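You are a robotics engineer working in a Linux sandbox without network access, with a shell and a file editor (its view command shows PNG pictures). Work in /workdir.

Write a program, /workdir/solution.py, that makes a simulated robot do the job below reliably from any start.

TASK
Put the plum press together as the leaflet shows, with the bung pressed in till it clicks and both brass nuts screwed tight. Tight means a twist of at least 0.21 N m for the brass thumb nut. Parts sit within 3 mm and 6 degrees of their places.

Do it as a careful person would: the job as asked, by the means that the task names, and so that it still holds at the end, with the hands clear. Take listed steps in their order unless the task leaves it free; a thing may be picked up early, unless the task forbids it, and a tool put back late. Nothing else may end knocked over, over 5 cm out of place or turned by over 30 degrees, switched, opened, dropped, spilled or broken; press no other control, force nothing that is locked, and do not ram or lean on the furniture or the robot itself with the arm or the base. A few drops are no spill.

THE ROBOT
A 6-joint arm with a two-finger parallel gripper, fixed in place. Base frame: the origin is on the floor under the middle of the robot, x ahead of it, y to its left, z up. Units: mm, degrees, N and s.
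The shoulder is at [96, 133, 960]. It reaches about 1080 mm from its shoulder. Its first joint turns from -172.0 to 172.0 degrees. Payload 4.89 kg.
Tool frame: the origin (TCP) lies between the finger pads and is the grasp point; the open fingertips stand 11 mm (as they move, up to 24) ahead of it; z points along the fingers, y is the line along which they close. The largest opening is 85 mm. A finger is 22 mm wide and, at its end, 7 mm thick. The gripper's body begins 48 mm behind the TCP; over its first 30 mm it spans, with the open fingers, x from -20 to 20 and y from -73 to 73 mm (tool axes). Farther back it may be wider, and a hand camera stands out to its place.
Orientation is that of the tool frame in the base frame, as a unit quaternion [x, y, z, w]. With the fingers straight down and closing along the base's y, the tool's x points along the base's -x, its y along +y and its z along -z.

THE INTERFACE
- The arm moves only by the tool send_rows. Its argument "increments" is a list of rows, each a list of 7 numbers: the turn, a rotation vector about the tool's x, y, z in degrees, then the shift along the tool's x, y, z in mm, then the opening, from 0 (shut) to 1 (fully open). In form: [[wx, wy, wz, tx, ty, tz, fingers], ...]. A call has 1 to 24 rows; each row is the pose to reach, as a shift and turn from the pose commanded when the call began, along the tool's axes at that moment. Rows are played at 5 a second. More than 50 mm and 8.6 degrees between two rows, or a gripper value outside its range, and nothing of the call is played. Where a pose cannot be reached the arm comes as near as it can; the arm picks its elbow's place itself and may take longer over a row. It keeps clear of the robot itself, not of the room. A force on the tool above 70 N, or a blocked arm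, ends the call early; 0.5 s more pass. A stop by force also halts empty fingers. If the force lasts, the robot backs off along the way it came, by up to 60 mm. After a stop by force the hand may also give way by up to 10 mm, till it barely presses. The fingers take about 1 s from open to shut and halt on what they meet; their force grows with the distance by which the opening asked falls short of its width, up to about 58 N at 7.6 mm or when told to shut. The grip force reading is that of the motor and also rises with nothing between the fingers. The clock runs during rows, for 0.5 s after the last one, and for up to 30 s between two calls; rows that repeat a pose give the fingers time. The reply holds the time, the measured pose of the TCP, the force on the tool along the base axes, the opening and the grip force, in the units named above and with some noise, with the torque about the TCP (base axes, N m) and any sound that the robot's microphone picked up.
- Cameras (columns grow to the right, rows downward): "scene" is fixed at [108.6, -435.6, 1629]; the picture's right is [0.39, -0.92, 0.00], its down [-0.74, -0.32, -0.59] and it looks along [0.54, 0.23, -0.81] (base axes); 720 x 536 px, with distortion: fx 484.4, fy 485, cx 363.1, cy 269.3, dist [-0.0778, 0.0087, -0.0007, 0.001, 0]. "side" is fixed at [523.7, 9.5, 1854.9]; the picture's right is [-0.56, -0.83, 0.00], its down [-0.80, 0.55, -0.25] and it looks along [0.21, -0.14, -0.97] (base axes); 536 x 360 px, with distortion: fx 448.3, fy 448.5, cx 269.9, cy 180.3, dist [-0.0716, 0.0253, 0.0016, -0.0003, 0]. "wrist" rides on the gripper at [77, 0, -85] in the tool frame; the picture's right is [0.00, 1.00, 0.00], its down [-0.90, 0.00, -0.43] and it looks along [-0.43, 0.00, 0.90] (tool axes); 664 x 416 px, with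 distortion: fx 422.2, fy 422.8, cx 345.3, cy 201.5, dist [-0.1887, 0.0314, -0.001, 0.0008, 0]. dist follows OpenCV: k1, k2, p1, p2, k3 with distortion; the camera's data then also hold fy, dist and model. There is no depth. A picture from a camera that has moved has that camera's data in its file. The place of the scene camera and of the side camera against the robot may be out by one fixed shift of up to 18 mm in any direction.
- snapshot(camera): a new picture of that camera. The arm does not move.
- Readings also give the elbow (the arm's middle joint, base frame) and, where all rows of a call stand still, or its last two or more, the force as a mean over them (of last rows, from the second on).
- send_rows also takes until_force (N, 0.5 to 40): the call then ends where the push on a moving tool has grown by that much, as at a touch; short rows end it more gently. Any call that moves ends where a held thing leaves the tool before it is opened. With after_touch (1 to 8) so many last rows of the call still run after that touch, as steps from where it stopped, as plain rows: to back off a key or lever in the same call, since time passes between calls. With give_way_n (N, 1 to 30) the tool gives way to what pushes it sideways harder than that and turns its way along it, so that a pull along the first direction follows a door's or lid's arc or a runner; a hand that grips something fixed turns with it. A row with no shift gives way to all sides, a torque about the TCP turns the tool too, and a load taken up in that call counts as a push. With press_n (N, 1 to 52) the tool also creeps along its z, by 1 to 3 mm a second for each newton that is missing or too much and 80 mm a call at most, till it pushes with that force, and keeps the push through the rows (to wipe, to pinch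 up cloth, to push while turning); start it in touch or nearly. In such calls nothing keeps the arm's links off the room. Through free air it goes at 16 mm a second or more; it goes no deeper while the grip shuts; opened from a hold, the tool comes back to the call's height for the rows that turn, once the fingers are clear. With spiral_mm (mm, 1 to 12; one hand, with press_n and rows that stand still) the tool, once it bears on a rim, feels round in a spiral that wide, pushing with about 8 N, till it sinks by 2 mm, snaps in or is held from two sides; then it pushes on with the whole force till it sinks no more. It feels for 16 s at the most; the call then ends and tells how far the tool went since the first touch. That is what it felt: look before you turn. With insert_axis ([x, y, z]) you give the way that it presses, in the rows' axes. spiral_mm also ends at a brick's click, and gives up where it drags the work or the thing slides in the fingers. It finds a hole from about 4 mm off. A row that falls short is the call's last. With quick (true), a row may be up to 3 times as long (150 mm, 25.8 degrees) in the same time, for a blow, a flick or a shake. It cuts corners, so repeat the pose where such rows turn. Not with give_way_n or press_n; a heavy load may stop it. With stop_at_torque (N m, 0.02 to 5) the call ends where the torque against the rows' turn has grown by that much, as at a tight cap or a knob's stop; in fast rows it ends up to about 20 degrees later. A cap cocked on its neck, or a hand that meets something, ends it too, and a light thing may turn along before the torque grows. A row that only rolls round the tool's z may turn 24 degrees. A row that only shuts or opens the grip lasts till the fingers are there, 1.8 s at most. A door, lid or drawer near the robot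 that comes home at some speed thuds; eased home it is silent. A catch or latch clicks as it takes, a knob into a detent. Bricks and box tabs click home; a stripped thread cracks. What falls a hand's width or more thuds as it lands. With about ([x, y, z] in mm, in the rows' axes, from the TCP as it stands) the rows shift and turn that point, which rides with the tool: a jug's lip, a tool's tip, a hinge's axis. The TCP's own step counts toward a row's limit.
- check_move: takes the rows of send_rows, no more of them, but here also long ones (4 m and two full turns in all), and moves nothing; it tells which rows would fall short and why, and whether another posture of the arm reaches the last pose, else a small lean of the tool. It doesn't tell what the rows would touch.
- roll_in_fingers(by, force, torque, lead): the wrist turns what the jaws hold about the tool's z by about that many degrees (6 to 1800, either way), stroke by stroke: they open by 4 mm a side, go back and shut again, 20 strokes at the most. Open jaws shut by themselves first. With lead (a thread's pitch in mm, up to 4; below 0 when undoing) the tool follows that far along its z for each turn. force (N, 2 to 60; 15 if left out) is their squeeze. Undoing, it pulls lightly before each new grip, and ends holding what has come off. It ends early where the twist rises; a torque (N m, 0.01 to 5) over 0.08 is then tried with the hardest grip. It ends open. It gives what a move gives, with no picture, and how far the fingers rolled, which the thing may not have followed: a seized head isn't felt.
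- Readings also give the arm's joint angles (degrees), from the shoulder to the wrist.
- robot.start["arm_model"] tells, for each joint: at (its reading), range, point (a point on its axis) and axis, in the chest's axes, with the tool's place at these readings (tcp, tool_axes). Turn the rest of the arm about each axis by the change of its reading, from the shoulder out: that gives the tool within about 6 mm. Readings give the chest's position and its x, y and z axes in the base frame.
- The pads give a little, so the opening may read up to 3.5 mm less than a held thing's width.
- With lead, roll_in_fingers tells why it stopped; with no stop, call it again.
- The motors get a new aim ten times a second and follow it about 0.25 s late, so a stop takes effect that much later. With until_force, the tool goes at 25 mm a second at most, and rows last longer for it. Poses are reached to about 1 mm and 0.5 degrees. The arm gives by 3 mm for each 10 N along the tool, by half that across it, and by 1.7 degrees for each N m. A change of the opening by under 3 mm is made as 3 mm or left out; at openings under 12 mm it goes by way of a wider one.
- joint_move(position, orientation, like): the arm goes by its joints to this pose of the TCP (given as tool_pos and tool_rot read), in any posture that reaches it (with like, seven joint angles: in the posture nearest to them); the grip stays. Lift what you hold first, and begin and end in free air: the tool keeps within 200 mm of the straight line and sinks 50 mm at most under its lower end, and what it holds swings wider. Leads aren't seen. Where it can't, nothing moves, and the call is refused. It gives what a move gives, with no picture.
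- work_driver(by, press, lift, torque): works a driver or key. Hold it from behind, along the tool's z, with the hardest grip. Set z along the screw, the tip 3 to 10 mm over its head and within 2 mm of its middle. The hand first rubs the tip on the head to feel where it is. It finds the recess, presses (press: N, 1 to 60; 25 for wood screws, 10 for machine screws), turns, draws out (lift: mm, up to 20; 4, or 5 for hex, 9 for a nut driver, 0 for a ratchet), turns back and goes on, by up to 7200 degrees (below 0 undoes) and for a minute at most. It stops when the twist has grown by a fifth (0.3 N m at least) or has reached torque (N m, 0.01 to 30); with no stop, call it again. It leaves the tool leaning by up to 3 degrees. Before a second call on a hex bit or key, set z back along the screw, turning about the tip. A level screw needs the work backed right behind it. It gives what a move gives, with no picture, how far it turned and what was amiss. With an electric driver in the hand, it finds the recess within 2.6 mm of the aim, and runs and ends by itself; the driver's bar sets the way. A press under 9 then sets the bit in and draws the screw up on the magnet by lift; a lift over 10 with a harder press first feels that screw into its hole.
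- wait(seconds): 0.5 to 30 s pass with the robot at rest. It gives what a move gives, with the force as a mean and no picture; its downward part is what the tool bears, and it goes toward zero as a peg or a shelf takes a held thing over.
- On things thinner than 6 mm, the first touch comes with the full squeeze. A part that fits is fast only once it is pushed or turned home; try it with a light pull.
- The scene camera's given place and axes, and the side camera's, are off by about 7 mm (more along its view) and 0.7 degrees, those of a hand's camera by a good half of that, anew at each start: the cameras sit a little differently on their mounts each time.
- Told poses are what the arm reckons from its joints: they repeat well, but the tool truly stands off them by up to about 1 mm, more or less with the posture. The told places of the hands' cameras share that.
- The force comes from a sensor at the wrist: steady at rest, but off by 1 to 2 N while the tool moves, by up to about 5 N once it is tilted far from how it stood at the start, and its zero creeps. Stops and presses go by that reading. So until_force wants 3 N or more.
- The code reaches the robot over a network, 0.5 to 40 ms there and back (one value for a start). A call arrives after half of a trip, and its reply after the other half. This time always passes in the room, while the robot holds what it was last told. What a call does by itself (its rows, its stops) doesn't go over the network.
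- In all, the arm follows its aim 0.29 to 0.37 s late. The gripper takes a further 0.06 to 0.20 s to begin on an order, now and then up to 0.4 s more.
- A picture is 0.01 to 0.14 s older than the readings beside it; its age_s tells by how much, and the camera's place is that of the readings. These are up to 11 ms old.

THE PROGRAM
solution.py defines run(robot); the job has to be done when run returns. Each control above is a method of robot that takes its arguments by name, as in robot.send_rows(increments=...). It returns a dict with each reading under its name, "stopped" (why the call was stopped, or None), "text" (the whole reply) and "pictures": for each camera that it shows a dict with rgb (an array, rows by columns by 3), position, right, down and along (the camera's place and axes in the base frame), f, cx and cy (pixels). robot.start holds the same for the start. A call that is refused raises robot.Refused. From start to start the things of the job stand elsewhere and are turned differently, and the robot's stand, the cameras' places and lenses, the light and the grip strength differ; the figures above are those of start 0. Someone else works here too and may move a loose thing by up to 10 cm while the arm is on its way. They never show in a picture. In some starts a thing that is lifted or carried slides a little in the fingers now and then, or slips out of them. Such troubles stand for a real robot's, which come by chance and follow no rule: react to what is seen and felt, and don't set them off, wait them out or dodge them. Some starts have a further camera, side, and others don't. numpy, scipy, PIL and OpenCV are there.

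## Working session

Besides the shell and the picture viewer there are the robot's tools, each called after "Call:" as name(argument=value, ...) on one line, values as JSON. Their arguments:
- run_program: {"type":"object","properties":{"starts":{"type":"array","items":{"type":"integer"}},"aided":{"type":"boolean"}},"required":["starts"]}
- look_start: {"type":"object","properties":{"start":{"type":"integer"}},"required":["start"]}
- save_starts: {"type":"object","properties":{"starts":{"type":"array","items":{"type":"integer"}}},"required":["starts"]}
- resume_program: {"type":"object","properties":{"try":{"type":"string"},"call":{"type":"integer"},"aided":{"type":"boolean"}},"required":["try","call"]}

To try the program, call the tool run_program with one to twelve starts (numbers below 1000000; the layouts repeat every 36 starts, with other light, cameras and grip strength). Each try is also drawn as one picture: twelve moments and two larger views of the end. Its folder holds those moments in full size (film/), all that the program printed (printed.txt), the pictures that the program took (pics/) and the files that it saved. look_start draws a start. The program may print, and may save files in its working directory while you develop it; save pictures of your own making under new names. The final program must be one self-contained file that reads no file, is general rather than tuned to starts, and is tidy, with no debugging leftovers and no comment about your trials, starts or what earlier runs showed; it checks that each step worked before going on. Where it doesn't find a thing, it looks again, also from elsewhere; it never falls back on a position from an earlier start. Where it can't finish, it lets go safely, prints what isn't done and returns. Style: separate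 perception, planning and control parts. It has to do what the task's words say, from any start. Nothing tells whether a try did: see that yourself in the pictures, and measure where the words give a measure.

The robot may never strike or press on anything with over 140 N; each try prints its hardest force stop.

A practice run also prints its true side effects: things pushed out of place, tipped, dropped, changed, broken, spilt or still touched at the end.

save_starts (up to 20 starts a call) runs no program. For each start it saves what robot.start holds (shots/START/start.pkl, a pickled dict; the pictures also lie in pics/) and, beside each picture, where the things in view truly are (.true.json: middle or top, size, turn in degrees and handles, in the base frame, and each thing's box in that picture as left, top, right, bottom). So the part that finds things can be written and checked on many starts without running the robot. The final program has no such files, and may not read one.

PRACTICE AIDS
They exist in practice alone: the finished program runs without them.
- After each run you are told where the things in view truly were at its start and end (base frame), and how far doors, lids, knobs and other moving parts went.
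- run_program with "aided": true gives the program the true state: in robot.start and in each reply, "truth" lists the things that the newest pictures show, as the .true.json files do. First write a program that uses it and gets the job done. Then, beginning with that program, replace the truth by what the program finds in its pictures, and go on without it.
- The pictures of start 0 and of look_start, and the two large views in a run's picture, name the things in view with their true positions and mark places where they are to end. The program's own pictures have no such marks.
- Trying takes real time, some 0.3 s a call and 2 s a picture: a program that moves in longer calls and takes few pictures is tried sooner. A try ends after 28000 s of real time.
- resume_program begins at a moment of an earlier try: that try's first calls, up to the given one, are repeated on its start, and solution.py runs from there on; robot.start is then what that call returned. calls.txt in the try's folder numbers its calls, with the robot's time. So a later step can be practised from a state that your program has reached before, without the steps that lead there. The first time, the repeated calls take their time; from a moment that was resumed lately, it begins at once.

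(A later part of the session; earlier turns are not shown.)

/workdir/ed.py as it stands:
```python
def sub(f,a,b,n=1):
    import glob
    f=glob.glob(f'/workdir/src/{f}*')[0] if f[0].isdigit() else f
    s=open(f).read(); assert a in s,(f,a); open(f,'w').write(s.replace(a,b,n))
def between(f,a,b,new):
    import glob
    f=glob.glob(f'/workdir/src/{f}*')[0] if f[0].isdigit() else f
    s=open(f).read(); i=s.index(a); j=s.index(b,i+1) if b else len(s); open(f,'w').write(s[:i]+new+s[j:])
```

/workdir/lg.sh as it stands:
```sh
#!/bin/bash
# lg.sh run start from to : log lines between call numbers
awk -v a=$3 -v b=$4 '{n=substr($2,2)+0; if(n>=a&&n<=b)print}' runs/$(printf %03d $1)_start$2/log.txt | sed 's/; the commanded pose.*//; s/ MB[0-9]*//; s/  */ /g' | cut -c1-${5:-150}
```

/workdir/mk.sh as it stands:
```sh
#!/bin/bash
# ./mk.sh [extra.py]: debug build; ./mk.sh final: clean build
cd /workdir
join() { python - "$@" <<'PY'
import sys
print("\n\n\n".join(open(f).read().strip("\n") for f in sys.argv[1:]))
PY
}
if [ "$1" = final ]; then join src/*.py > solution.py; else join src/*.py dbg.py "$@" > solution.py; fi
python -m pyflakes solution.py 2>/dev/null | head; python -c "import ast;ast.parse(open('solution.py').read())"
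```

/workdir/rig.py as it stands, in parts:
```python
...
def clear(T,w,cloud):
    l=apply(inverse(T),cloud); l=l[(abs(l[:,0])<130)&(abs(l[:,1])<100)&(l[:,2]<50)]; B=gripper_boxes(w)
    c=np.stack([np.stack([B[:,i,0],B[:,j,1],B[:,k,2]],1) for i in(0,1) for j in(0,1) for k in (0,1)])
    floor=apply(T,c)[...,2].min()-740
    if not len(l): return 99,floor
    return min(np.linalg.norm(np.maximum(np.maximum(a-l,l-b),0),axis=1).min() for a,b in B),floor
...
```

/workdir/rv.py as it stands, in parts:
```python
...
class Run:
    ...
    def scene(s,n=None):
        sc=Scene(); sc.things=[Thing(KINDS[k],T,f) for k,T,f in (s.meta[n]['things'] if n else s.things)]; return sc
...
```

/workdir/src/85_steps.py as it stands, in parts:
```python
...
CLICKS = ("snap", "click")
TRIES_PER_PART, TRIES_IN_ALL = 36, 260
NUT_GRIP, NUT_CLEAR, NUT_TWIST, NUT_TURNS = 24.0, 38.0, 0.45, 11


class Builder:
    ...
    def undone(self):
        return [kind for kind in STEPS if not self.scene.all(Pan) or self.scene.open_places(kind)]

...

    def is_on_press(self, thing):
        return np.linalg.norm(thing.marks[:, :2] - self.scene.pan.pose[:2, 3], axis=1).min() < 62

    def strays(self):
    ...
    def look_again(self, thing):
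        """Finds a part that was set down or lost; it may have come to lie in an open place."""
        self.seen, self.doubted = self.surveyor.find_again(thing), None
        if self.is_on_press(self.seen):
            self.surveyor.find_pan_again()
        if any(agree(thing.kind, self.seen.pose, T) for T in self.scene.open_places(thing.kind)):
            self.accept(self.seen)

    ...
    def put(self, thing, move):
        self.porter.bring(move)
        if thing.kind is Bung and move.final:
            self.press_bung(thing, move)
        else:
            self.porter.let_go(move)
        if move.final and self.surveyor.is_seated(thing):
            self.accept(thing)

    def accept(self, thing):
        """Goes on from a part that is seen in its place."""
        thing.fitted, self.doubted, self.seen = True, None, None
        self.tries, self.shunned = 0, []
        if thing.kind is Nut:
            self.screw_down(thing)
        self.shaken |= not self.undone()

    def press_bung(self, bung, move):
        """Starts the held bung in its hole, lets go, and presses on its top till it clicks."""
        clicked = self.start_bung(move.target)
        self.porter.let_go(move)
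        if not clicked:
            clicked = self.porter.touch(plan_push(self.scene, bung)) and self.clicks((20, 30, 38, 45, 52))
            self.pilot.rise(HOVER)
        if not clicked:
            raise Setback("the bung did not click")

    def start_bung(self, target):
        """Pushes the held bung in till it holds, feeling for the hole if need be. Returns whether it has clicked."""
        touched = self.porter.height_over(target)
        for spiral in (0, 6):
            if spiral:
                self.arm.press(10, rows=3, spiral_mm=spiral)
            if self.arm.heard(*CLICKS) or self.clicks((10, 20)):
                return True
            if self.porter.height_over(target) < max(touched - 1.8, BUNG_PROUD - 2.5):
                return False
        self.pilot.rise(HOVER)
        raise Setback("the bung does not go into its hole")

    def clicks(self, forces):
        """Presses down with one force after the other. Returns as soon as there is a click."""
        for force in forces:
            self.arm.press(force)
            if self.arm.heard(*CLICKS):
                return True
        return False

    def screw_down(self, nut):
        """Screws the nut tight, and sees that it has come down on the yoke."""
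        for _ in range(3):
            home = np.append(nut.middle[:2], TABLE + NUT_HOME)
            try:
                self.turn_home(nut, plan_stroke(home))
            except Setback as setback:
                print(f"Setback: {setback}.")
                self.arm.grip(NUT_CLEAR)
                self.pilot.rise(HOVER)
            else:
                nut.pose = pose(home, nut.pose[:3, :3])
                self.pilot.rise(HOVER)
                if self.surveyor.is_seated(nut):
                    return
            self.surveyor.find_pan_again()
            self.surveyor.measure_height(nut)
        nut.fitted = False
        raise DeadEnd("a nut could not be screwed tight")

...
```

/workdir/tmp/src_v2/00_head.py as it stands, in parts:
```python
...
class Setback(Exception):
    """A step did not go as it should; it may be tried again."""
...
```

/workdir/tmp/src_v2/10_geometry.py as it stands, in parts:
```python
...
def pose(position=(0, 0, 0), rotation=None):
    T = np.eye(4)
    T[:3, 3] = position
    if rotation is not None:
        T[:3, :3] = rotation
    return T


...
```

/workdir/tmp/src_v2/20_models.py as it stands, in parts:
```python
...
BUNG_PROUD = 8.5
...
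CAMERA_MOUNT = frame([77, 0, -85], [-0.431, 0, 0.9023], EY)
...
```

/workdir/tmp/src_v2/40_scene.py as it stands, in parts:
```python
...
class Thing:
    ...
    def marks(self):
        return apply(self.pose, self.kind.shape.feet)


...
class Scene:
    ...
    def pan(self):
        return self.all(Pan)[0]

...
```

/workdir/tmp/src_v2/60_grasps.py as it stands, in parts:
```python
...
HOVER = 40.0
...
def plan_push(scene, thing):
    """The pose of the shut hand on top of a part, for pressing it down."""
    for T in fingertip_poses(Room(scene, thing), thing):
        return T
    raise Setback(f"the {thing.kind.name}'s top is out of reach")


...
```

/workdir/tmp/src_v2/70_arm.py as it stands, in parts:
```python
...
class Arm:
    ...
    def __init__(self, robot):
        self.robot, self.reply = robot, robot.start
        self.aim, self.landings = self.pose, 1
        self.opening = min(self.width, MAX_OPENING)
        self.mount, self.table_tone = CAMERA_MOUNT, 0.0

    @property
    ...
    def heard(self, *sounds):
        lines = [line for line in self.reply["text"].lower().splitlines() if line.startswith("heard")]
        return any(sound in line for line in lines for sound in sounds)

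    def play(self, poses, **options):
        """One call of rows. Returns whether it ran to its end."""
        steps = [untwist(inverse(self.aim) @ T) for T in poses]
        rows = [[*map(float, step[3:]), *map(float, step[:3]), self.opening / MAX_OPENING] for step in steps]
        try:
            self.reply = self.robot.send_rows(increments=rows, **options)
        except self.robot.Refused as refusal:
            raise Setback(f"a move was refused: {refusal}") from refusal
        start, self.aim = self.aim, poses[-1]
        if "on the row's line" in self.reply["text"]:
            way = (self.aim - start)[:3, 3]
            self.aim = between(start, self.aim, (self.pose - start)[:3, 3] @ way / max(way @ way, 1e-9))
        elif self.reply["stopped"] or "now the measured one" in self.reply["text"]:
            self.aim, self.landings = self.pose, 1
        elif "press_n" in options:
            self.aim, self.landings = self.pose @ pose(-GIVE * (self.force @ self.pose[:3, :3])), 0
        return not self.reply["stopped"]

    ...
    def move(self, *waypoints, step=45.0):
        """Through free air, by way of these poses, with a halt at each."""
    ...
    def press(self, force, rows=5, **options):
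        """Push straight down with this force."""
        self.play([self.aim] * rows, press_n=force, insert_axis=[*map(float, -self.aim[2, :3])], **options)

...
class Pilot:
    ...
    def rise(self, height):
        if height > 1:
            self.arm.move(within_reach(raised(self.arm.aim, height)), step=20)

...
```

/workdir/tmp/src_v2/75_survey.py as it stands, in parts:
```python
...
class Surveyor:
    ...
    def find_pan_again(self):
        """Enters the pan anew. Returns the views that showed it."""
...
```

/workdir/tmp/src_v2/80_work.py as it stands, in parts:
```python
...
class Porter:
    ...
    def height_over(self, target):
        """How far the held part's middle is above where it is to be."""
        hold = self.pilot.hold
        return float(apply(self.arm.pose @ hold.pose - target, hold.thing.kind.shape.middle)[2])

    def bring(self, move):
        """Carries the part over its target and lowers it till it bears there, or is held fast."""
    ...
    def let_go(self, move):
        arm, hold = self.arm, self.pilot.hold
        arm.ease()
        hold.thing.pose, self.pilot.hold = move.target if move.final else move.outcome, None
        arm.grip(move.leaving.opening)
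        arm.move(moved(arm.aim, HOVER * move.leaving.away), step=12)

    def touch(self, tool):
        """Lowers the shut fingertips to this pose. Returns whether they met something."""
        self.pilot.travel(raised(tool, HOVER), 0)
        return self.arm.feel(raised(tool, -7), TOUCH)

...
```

```bash
cd /workdir; export OMP_NUM_THREADS=1 OPENBLAS_NUM_THREADS=1; python - <<'E'
from ed import *
sub('70','''        self.mount, self.table_tone = CAMERA_MOUNT, 0.0
''','''        self.mount, self.table_tone, self.sounds = CAMERA_MOUNT, 0.0, []
''')
sub('70','''        lines = [line for line in self.reply["text"].lower().splitlines() if line.startswith("heard")]
        return any(sound in line for line in lines for sound in sounds)
''','''        """Whether one of these was heard in a move since the list of sounds was last cleared."""
        return any(sound in line for line in self.sounds for sound in sounds)
''')
sub('70','''        start, self.aim = self.aim, poses[-1]
''','''        self.sounds += [line for line in self.reply["text"].lower().splitlines() if line.startswith("heard")]
        start, self.aim = self.aim, poses[-1]
''')
sub('85','''        self.porter.bring(move)
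''','''        self.arm.sounds.clear()
        self.porter.bring(move)
''')
between('85','''        clicked = self.start_bung(move.target)''','''    def screw_down(''','''        self.start_bung(move.target)
        self.porter.let_go(move)
        if not self.arm.heard(*CLICKS):
            if self.porter.touch(plan_push(self.scene, bung)):
                self.clicks((20, 30, 38, 45, 52))
            self.pilot.rise(HOVER)
        if not self.arm.heard(*CLICKS):
            raise Setback("the bung did not click")

    def start_bung(self, target):
        """Pushes the held bung in till it holds or clicks, feeling for the hole if need be."""
        touched = self.porter.height_over(target)
        for spiral in (0, 6):
            if spiral:
                self.arm.press(10, rows=3, spiral_mm=spiral)
            if self.clicks((10, 20)) or self.porter.height_over(target) < max(touched - 1.8, BUNG_PROUD - 2.5):
                return
        self.pilot.rise(HOVER)
        raise Setback("the bung does not go into its hole")

    def clicks(self, forces):
        """Presses down with one force after the other till there has been a click. Returns whether there has."""
        for force in forces:
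            if not self.arm.heard(*CLICKS):
                self.arm.press(force)
        return self.arm.heard(*CLICKS)

''')
E
grep -n "def screw_down" -B3 -A1 src/85_steps.py; python raw.py 40 777460 439 504 6
```

```text
168-                self.arm.press(force)
169-        return self.arm.heard(*CLICKS)
170-
171:    def screw_down(self, nut):
172-        """Screws the nut tight, and sees that it has come down on the yoke."""
18
```

View /workdir/tmp/a.png

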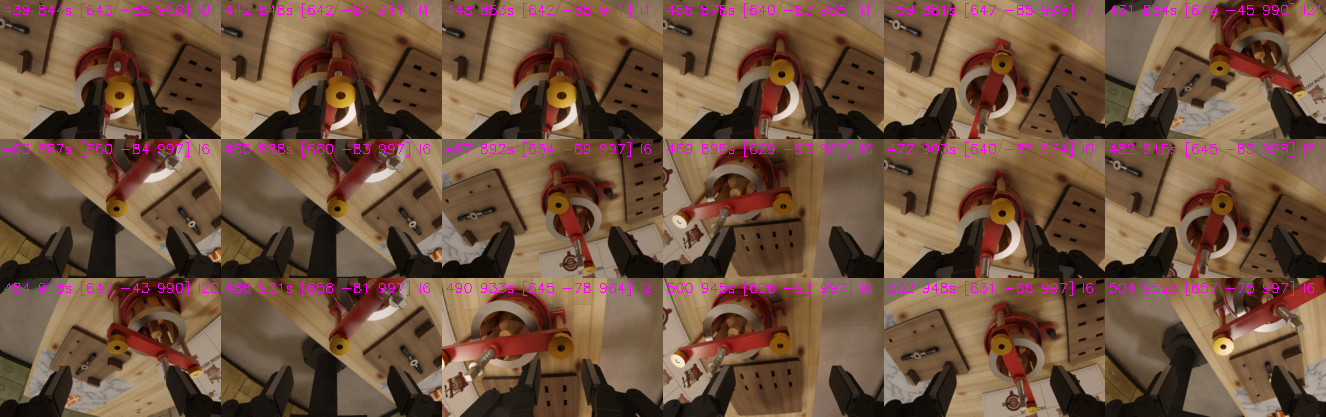

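```bash
cd /workdir; python - <<'E'
from ed import *
sub('85','''    def is_on_press(self, thing):
        return np.linalg.norm(thing.marks[:, :2] - self.scene.pan.pose[:2, 3], axis=1).min() < 62
''','''    def is_on_press(self, thing, radius=BARREL_AREA):
        return np.linalg.norm(thing.marks[:, :2] - self.scene.pan.pose[:2, 3], axis=1).min() < radius
''')
sub('85','''TRIES_PER_PART, TRIES_IN_ALL = 36, 260
''','''TRIES_PER_PART, TRIES_IN_ALL = 36, 260
BARREL_AREA, WHOLE_PAN = 62.0, 100.0
''')
sub('85','''        if self.is_on_press(self.seen):
''','''        if self.is_on_press(self.seen, WHOLE_PAN):
''')
sub('85','''        """Goes on from a part that is seen in its place."""''','''        """Goes on from a part that is seen in its place. Tightening a nut may turn the whole pan."""''')
sub('85','''        if thing.kind is Nut:
            self.screw_down(thing)
        self.shaken |= not self.undone()
''','''        self.shaken |= not self.undone()
        if thing.kind is Nut:
            self.screw_down(thing)
            self.surveyor.find_pan_again()
''')
E
awk 'length>120' src/*.py; cp -r src tmp/src_v4; ./mk.sh
```

```text
(no output)
```

Call:
run_program(starts=[777460,370073,775663,229181], aided=true)

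```text
start 777460: the program ran to its end; ended at 1011 s after 541 calls; force stops 0; side effects: none; picture: runs/044_start777460/film.png
truly, at the start (base frame, mm): plum press pan middle [722.0, -125.0, 823.0], turned 142.0 degrees; press stave middle [803.0, 108.0, 786.0], turned -132.0 degrees; press stave middle [766.0, 68.0, 786.0], turned -132.0 degrees; press stave middle [840.0, 74.0, 786.0], turned -132.0 degrees; press stave middle [803.0, 34.0, 786.0], turned -132.0 degrees; press stave middle [877.0, 41.0, 786.0], turned -132.0 degrees; press stave middle [840.0, 0.0, 786.0], turned -132.0 degrees; press stave middle [914.0, 7.0, 786.0], turned -132.0 degrees; press stave middle [877.0, -34.0, 786.0], turned -132.0 degrees; press stave middle [951.0, -27.0, 786.0], turned -132.0 degrees; press stave middle [914.0, -67.0, 786.0], turned -132.0 degrees; press hoop middle [994.0, 72.0, 764.0], turned -132.0 degrees; press piston middle [879.0, 207.0, 797.0], turned 108.0 degrees; press yoke middle [544.0, -361.0, 812.0], turned -135.0 degrees; press handle middle [491.0, -308.0, 764.0], turned -135.0 degrees; brass thumb nut middle [499.0, -169.0, 764.0], turned -39.0 degrees
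truly, at the end (base frame, mm): plum press pan middle [722.0, -125.0, 823.0], turned 142.0 degrees; press stave middle [756.0, -126.0, 800.0], turned 107.0 degrees; press stave middle [740.0, -102.0, 800.0], turned 142.0 degrees; press stave middle [738.0, -178.0, 800.0], turned -145.0 degrees; press stave middle [712.0, -92.0, 800.0], turned 178.0 degrees; press stave middle [667.0, -123.0, 800.0], turned 70.0 degrees; press stave middle [755.0, -155.0, 800.0], turned 70.0 degrees; press stave middle [710.0, -186.0, 800.0], turned 178.0 degrees; press stave middle [685.0, -100.0, 800.0], turned -146.0 degrees; press stave middle [682.0, -176.0, 800.0], turned 142.0 degrees; press stave middle [666.0, -152.0, 800.0], turned 106.0 degrees; press hoop middle [712.0, -140.0, 837.0], turned -141.0 degrees; press piston middle [712.0, -139.0, 799.0], turned 100.0 degrees; press yoke middle [712.0, -139.0, 903.0], turned -38.0 degrees; press handle middle [712.0, -139.0, 947.0], turned -38.0 degrees; brass thumb nut middle [782.0, -194.0, 899.0], turned -37.0 degrees
END 1010.6 #541 CPU 144 MB313 fitted 17

start 370073: the program ran to its end; ended at 1016 s after 531 calls; force stops 0; side effects: none; picture: runs/044_start370073/film.png
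truly, at the start (base frame, mm): plum press pan middle [581.0, -298.0, 823.0], turned -32.0 degrees; press stave middle [699.0, -62.0, 786.0], turned -133.0 degrees; press stave middle [661.0, -102.0, 786.0], turned -133.0 degrees; press stave middle [735.0, -96.0, 786.0], turned -133.0 degrees; press stave middle [698.0, -136.0, 786.0], turned -133.0 degrees; press stave middle [772.0, -130.0, 786.0], turned -133.0 degrees; press stave middle [734.0, -170.0, 786.0], turned -133.0 degrees; press stave middle [808.0, -164.0, 786.0], turned -133.0 degrees; press stave middle [771.0, -204.0, 786.0], turned -133.0 degrees; press stave middle [845.0, -198.0, 786.0], turned -133.0 degrees; press stave middle [807.0, -239.0, 786.0], turned -133.0 degrees; press hoop middle [945.0, -42.0, 763.0], turned -158.0 degrees; press piston middle [740.0, 2.0, 797.0], turned -6.0 degrees; press yoke middle [439.0, -537.0, 812.0], turned -135.0 degrees; press handle middle [386.0, -484.0, 764.0], turned -135.0 degrees; brass thumb nut middle [385.0, -314.0, 748.0], turned 133.0 degrees
truly, at the end (base frame, mm): plum press pan middle [581.0, -298.0, 823.0], turned -32.0 degrees; press stave middle [634.0, -265.0, 800.0], turned 112.0 degrees; press stave middle [616.0, -243.0, 800.0], turned 149.0 degrees; press stave middle [636.0, -294.0, 800.0], turned 77.0 degrees; press stave middle [587.0, -236.0, 800.0], turned -175.0 degrees; press stave middle [560.0, -247.0, 800.0], turned -139.0 degrees; press stave middle [621.0, -319.0, 800.0], turned -139.0 degrees; press stave middle [566.0, -323.0, 800.0], turned 148.0 degrees; press stave middle [594.0, -330.0, 800.0], turned -176.0 degrees; press stave middle [547.0, -300.0, 800.0], turned -67.0 degrees; press stave middle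 [545.0, -272.0, 800.0], turned 77.0 degrees; press hoop middle [591.0, -283.0, 837.0], turned 150.0 degrees; press piston middle [591.0, -283.0, 799.0], turned -52.0 degrees; press yoke middle [591.0, -283.0, 903.0], turned -32.0 degrees; press handle middle [591.0, -283.0, 947.0], turned -32.0 degrees; brass thumb nut middle [514.0, -235.0, 899.0], turned 134.0 degrees
#125 arm was stopped: stopped in row 5: held thing left tool.
END 1016.1 #531 CPU 153 MB312 fitted 17

start 775663: the program ran to its end; ended at 990 s after 516 calls; force stops 0; side effects: none; picture: runs/044_start775663/film.png
truly, at the start (base frame, mm): plum press pan middle [801.0, -286.0, 823.0], turned -41.0 degrees; press stave middle [846.0, 21.0, 786.0], turned -134.0 degrees; press stave middle [808.0, -18.0, 786.0], turned -134.0 degrees; press stave middle [882.0, -14.0, 786.0], turned -134.0 degrees; press stave middle [844.0, -53.0, 786.0], turned -134.0 degrees; press stave middle [918.0, -49.0, 786.0], turned -134.0 degrees; press stave middle [879.0, -88.0, 786.0], turned -134.0 degrees; press stave middle [954.0, -84.0, 786.0], turned -134.0 degrees; press stave middle [915.0, -123.0, 786.0], turned -134.0 degrees; press stave middle [989.0, -119.0, 786.0], turned -134.0 degrees; press stave middle [951.0, -158.0, 786.0], turned -134.0 degrees; press hoop middle [1111.0, -44.0, 760.0], turned -48.0 degrees; press piston middle [929.0, 119.0, 797.0], turned -76.0 degrees; press yoke middle [580.0, -466.0, 812.0], turned -135.0 degrees; press handle middle [527.0, -413.0, 764.0], turned -135.0 degrees; brass thumb nut middle [570.0, -219.0, 748.0], turned -50.0 degrees
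truly, at the end (base frame, mm): plum press pan middle [802.0, -286.0, 823.0], turned -41.0 degrees; press stave middle [844.0, -237.0, 800.0], turned 139.0 degrees; press stave middle [817.0, -226.0, 800.0], turned 175.0 degrees; press stave middle [859.0, -262.0, 800.0], turned 103.0 degrees; press stave middle [789.0, -232.0, 800.0], turned -149.0 degrees; press stave middle [770.0, -254.0, 800.0], turned 67.0 degrees; press stave middle [857.0, -291.0, 800.0], turned 67.0 degrees; press stave middle [767.0, -283.0, 800.0], turned 103.0 degrees; press stave middle [838.0, -312.0, 800.0], turned -149.0 degrees; press stave middle [783.0, -308.0, 800.0], turned 139.0 degrees; press stave middle [809.0, -319.0, 800.0], turned 175.0 degrees; press hoop middle [814.0, -273.0, 837.0], turned -32.0 degrees; press piston middle [814.0, -272.0, 799.0], turned -87.0 degrees; press yoke middle [814.0, -273.0, 903.0], turned -41.0 degrees; press handle middle [814.0, -273.0, 947.0], turned -41.0 degrees; brass thumb nut middle [745.0, -214.0, 899.0], turned -68.0 degrees
END  990.1 #516 CPU 141 MB314 fitted 17

start 229181: the program ran to its end; ended at 1308 s after 643 calls; force stops 0; side effects: none; picture: runs/044_start229181/film.png
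truly, at the start (base frame, mm): plum press pan middle [689.0, -103.0, 823.0], turned -136.0 degrees; press stave middle [818.0, 108.0, 786.0], turned -137.0 degrees; press stave middle [778.0, 70.0, 786.0], turned -137.0 degrees; press stave middle [852.0, 71.0, 786.0], turned -137.0 degrees; press stave middle [812.0, 33.0, 786.0], turned -137.0 degrees; press stave middle [887.0, 34.0, 786.0], turned -137.0 degrees; press stave middle [846.0, -3.0, 786.0], turned -137.0 degrees; press stave middle [921.0, -2.0, 786.0], turned -137.0 degrees; press stave middle [880.0, -40.0, 786.0], turned -137.0 degrees; press stave middle [955.0, -39.0, 786.0], turned -137.0 degrees; press stave middle [915.0, -76.0, 786.0], turned -137.0 degrees; press hoop middle [1046.0, 93.0, 764.0], turned -116.0 degrees; press piston middle [905.0, 213.0, 797.0], turned -116.0 degrees; press yoke middle [545.0, -360.0, 812.0], turned -135.0 degrees; press handle middle [605.0, -217.0, 748.0], turned 135.0 degrees; brass thumb nut middle [504.0, -242.0, 764.0], turned -177.0 degrees
truly, at the end (base frame, mm): plum press pan middle [689.0, -103.0, 823.0], turned -136.0 degrees; press stave middle [748.0, -124.0, 800.0], turned 80.0 degrees; press stave middle [723.0, -73.0, 800.0], turned 153.0 degrees; press stave middle [734.0, -149.0, 800.0], turned -135.0 degrees; press stave middle [743.0, -95.0, 800.0], turned 116.0 degrees; press stave middle [708.0, -162.0, 800.0], turned -171.0 degrees; press stave middle [694.0, -69.0, 800.0], turned -172.0 degrees; press stave middle [680.0, -157.0, 800.0], turned -28.0 degrees; press stave middle [669.0, -82.0, 800.0], turned -136.0 degrees; press stave middle [659.0, -137.0, 800.0], turned 116.0 degrees; press stave middle [655.0, -108.0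, 800.0], turned 80.0 degrees; press hoop middle [701.0, -115.0, 837.0], turned -179.0 degrees; press piston middle [702.0, -116.0, 799.0], turned -132.0 degrees; press yoke middle [701.0, -115.0, 903.0], turned -136.0 degrees; press handle middle [701.0, -115.0, 947.0], turned -136.0 degrees; brass thumb nut middle [766.0, -52.0, 899.0], turned -172.0 degrees
#115 arm was stopped: stopped in row 20: held thing left tool.
#375 arm was stopped: stopped in row 5: held thing left tool.
END 1308.5 #643 CPU 273 MB313 fitted 17
```

```bash
cd /workdir; ./mk.sh final; for d in runs/044_*; do echo $d; awk '/PLAN nut/{p=1} p&&/pan v|tighten|PLAN|PRINT| touch /' $d/log.txt | sed 's/^ *[0-9.]* //; s/  */ /g; s/ acc .*//; s/ Q .*//' | cut -c1-70 | tr '\n' '|'; echo; done
```

```text
runs/044_start229181
#444 PLAN nut [ 504. -243. 764.] t0 final [765. -53. 907.] w28 lean 0/|#453 pan v 453 0.50 n977 [-0. 0.2] 0.1|#456 pan v 456 0.48 n1054 [-0.3 0. ] 0.0|#458 touch [-0.3 0. 3.9] F [ 0.6 -0.3 0.3]|#509 tighten 285 True z 921.0 zero 0.02|#519 pan v 515,517,519 0.53 n3028 [ 0. -0.1] -0.2|#519 PLAN nut [ 380. -233. 748.] t0 final [ 637. -179. 907.] w28 lean |#528 pan v 528 0.52 n1208 [0.1 0.2] 0.1|#531 pan v 531 0.51 n1191 [0.2 0.2] 0.1|#533 touch [-0.3 -0.1 3. ] F [ 0.5 -0.8 -0.2]|#588 tighten 285 False z 920.1 zero 0.02|#595 tighten 285 True z 920.5 zero -0.01|#605 pan v 601,603,605 0.51 n3019 [ 0.1 -0.1] 0.0|#605 PLAN handle none 3s|#608 touch [0.6 0. 5.9] F [ 0.4 -1.3 1.5]|#618 PLAN handle [ 626. -230. 748.] t0 final [ 701. -116. 947.] w24 le|#627 pan v 627 0.58 n601 [0. 0.] -0.1|#630 pan v 630 0.59 n625 [-0.1 0. ] -0.1|#632 touch [-0.5 -0.1 3.6] F [ 0.8 0.1 -1. ]|#642 pan v 638,640,642 0.52 n3225 [ 0. -0.3] 0.1|
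runs/044_start370073
#365 PLAN nut [ 374. -377. 764.] t0 final [ 667. -331. 907.] w28 lean |#374 pan v 374 0.65 n514 [0.2 0.5] 0.1|#377 pan v 377 0.63 n505 [0.5 0.2] -0.1|#379 touch [-0.1 0.5 2.7] F [0.6 0.3 0.3]|#428 tighten 285 True z 920.7 zero -0.03|#438 pan v 434,436,438 0.48 n3073 [-0.4 -0. ] 0.0|#438 PLAN nut [ 385. -314. 748.] t0 final [ 514. -235. 907.] w28 lean |#447 pan v 447 0.58 n645 [-0.1 -0.5] 0.0|#450 pan v 450 0.57 n605 [ 0.3 -0.3] 0.1|#452 touch [0. 0.1 3.7] F [0.8 0.5 0.5]|#496 tighten 285 True z 921.1 zero -0.03|#506 pan v 502,504,506 0.50 n3125 [ 0.8 -0. ] -0.1|#506 PLAN handle [ 385. -484. 764.] t0 final [ 591. -283. 947.] w24 le|#515 pan v 515 0.61 n798 [-0.8 0.2] -0.1|#518 pan v 518 0.60 n907 [-0.4 0. ] -0.0|#520 touch [ 0.1 -0.2 3.9] F [ 1. 0.4 -0.1]|#530 pan v 526,528,530 0.50 n3071 [-0.5 -0.1] 0.0|
runs/044_start775663
#337 PLAN nut [ 581. -278. 748.] t0 final [ 882. -332. 907.] w28 lean |#346 pan v 346 0.61 n284 [0. 0.1] -0.0|#349 pan v 349 0.56 n372 [-0. -0.7] 0.2|#351 touch [-0.4 0.4 2.9] F [1.1 0. 0.2]|#407 tighten 285 True z 920.5 zero -0.02|#418 pan v 414,416,418 0.52 n2806 [-0.2 0.5] -0.0|#418 PLAN nut [ 570. -220. 748.] t0 final [ 745. -214. 907.] w28 lean |#427 pan v 427 0.56 n683 [ 0.2 -0. ] -0.0|#430 pan v 430 0.56 n656 [ 0. -0.1] -0.0|#432 touch [-0.4 0.6 4.1] F [0.4 0. 0.8]|#481 tighten 285 True z 921.0 zero 0.02|#491 pan v 487,489,491 0.53 n2904 [-0.1 -0. ] -0.1|#491 PLAN handle [ 527. -414. 764.] t0 final [ 813. -273. 947.] w24 le|#500 pan v 500 0.61 n821 [0.1 0.1] 0.0|#503 pan v 503 0.60 n891 [-0.1 0.1] -0.0|#505 touch [-0. -0.1 4.5] F [ 0.4 -0.7 0.6]|#515 pan v 511,513,515 0.53 n3036 [ 0. -0.] -0.1|
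runs/044_start777460
#349 PLAN nut [ 498. -169. 764.] t0 final [ 782. -195. 907.] w28 lean |#358 pan v 358 0.53 n552 [0.7 0.3] 0.2|#361 pan v 361 0.50 n539 [ 0.5 -0.1] 0.2|#363 touch [-0.9 0.5 3.5] F [-4.9 0.2 1.4]|#416 tighten 285 False z 921.1 zero 0.0|#423 tighten 285 True z 920.0 zero -0.02|#433 pan v 429,431,433 0.45 n2872 [-0.6 -0. ] -0.2|#433 PLAN nut [ 412. -267. 764.] t0 final [641. -83. 907.] w28 lean 0/|#442 pan v 442 0.49 n614 [ 0.1 -0.5] -0.0|#445 pan v 445 0.48 n582 [-0.3 0.1] -0.1|#447 touch [ 0.6 0. 11.7] F [-0.1 -0.3 0.8]|#451 pan v 451 0.49 n563 [-0.2 -0.3] -0.1|#453 touch [ 0.6 -0.1 11.9] F [ 0. -0.6 0.7]|#506 tighten 285 True z 921.0 zero 0.01|#516 pan v 512,514,516 0.46 n2900 [0.3 0.4] 0.2|#516 PLAN handle [ 491. -308. 764.] t0 final [ 712. -139. 947.] w24 le|#525 pan v 525 0.51 n847 [ 0. -0.4] 0.2|#528 pan v 528 0.50 n901 [ 0.1 -0.2] 0.0|#530 touch [-0.1 0.4 4.1] F [-0.3 -0.6 0.3]|#540 pan v 536,538,540 0.47 n3097 [-0.5 -0.1] -0.1|
```

```bash
cd /workdir; export OMP_NUM_THREADS=1 OPENBLAS_NUM_THREADS=1; python - <<'E'
from ed import *
sub('85','Tightening a nut may turn the whole pan.','Work on a nut may shift the whole pan.')
E
./lg.sh 44 777460 453 462 110; C=$(awk '$1>453 && $4=="snapshot"{print $1; exit}' runs/044_start777460/calls.txt); echo call $C; python mkres.py 44 777460 $C "builder.doubted=[t for t in scene.all(Nut) if not t.fitted][0]; scene.move_pan(moved(scene.pan.pose,np.array([2.8,-2.8,0])))"; echo $C > tmp/c.txt
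```

```text
 846.5 #453 touch [ 0.6 -0.1 11.9] F [ 0. -0.6 0.7]
 846.5 #454 ! stopped in row 3: it sank and bears again, or is held from two sides
 850.6 #454 press 10 {'rows': 3, 'spiral_mm': 3} [640.1 -84.6 926.5] F [-0.2 -0.5 0.7] w 28.8
 853.1 #457 check nut v 457 0.61 n141 [-1.1 0.3 1. 0. 0.7 0.1]
call 457
```

Call:
resume_program(try="044_start777460", call=457, aided=true)

```text
start 777460: the program ran to its end; ended at 1035 s after 99 calls; force stops 0; side effects: none; picture: runs/045_start777460/film.png
truly, at the start (base frame, mm): plum press pan middle [722.0, -125.0, 823.0], turned 142.0 degrees; press stave middle [803.0, 108.0, 786.0], turned -132.0 degrees; press stave middle [766.0, 68.0, 786.0], turned -132.0 degrees; press stave middle [840.0, 74.0, 786.0], turned -132.0 degrees; press stave middle [803.0, 34.0, 786.0], turned -132.0 degrees; press stave middle [877.0, 41.0, 786.0], turned -132.0 degrees; press stave middle [840.0, 0.0, 786.0], turned -132.0 degrees; press stave middle [914.0, 7.0, 786.0], turned -132.0 degrees; press stave middle [877.0, -34.0, 786.0], turned -132.0 degrees; press stave middle [951.0, -27.0, 786.0], turned -132.0 degrees; press stave middle [914.0, -67.0, 786.0], turned -132.0 degrees; press hoop middle [994.0, 72.0, 764.0], turned -132.0 degrees; press piston middle [879.0, 207.0, 797.0], turned 108.0 degrees; press yoke middle [544.0, -361.0, 812.0], turned -135.0 degrees; press handle middle [491.0, -308.0, 764.0], turned -135.0 degrees; brass thumb nut middle [499.0, -169.0, 764.0], turned -39.0 degrees
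truly, at the end (base frame, mm): plum press pan middle [722.0, -125.0, 823.0], turned 142.0 degrees; press stave middle [756.0, -126.0, 800.0], turned 107.0 degrees; press stave middle [740.0, -102.0, 800.0], turned 142.0 degrees; press stave middle [738.0, -178.0, 800.0], turned -145.0 degrees; press stave middle [712.0, -92.0, 800.0], turned 178.0 degrees; press stave middle [667.0, -123.0, 800.0], turned 70.0 degrees; press stave middle [755.0, -155.0, 800.0], turned 71.0 degrees; press stave middle [710.0, -186.0, 800.0], turned 178.0 degrees; press stave middle [685.0, -100.0, 800.0], turned -146.0 degrees; press stave middle [682.0, -176.0, 800.0], turned 142.0 degrees; press stave middle [666.0, -152.0, 800.0], turned 106.0 degrees; press hoop middle [712.0, -140.0, 837.0], turned -141.0 degrees; press piston middle [712.0, -139.0, 799.0], turned 100.0 degrees; press yoke middle [712.0, -139.0, 903.0], turned -38.0 degrees; press handle middle [712.0, -139.0, 947.0], turned -38.0 degrees; brass thumb nut middle [782.0, -194.0, 899.0], turned -37.0 degrees
END 1035.3 #556 CPU 12 MB163 fitted 17
```

```bash
cd /workdir; ./mk.sh final; awk 'length>120' solution.py; cp solution.py tmp/final_v4.py; grep "pan v\|PLAN\|PRINT\|tighten\|CONFIRM" runs/045_start777460/log.txt | cut -c1-110
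```

```text
 866.5 #465 CONFIRM nut True d999 None PHANTOM
 878.7 #471   pan v 467,469,471 0.48 n2827 [-3.2  3.1] 0.2
 980.2 #521   tighten 285 True z 921.0 zero -0.01 Q [-0.12, 0.18, 0.19, 0.25, 0.33, 0.26, 0.36, 0.36, 0.51, 0.
 993.5 #531   pan v 527,529,531 0.46 n2889 [ 0.8 -0.1] -0.0
 993.5 #531 PLAN handle [ 491. -308.  764.] t0 final [ 712. -139.  947.] w24 lean 0/0 acc 0.0/0.0 2s MB163
1013.7 #540   pan v 540 0.53 n848 [-0.2 -0.1] 0.1
1016.5 #543   pan v 543 0.51 n896 [ 0.1 -0. ] 0.2
1033.0 #555   pan v 551,553,555 0.48 n3098 [-0.5  0.4] -0.0
```

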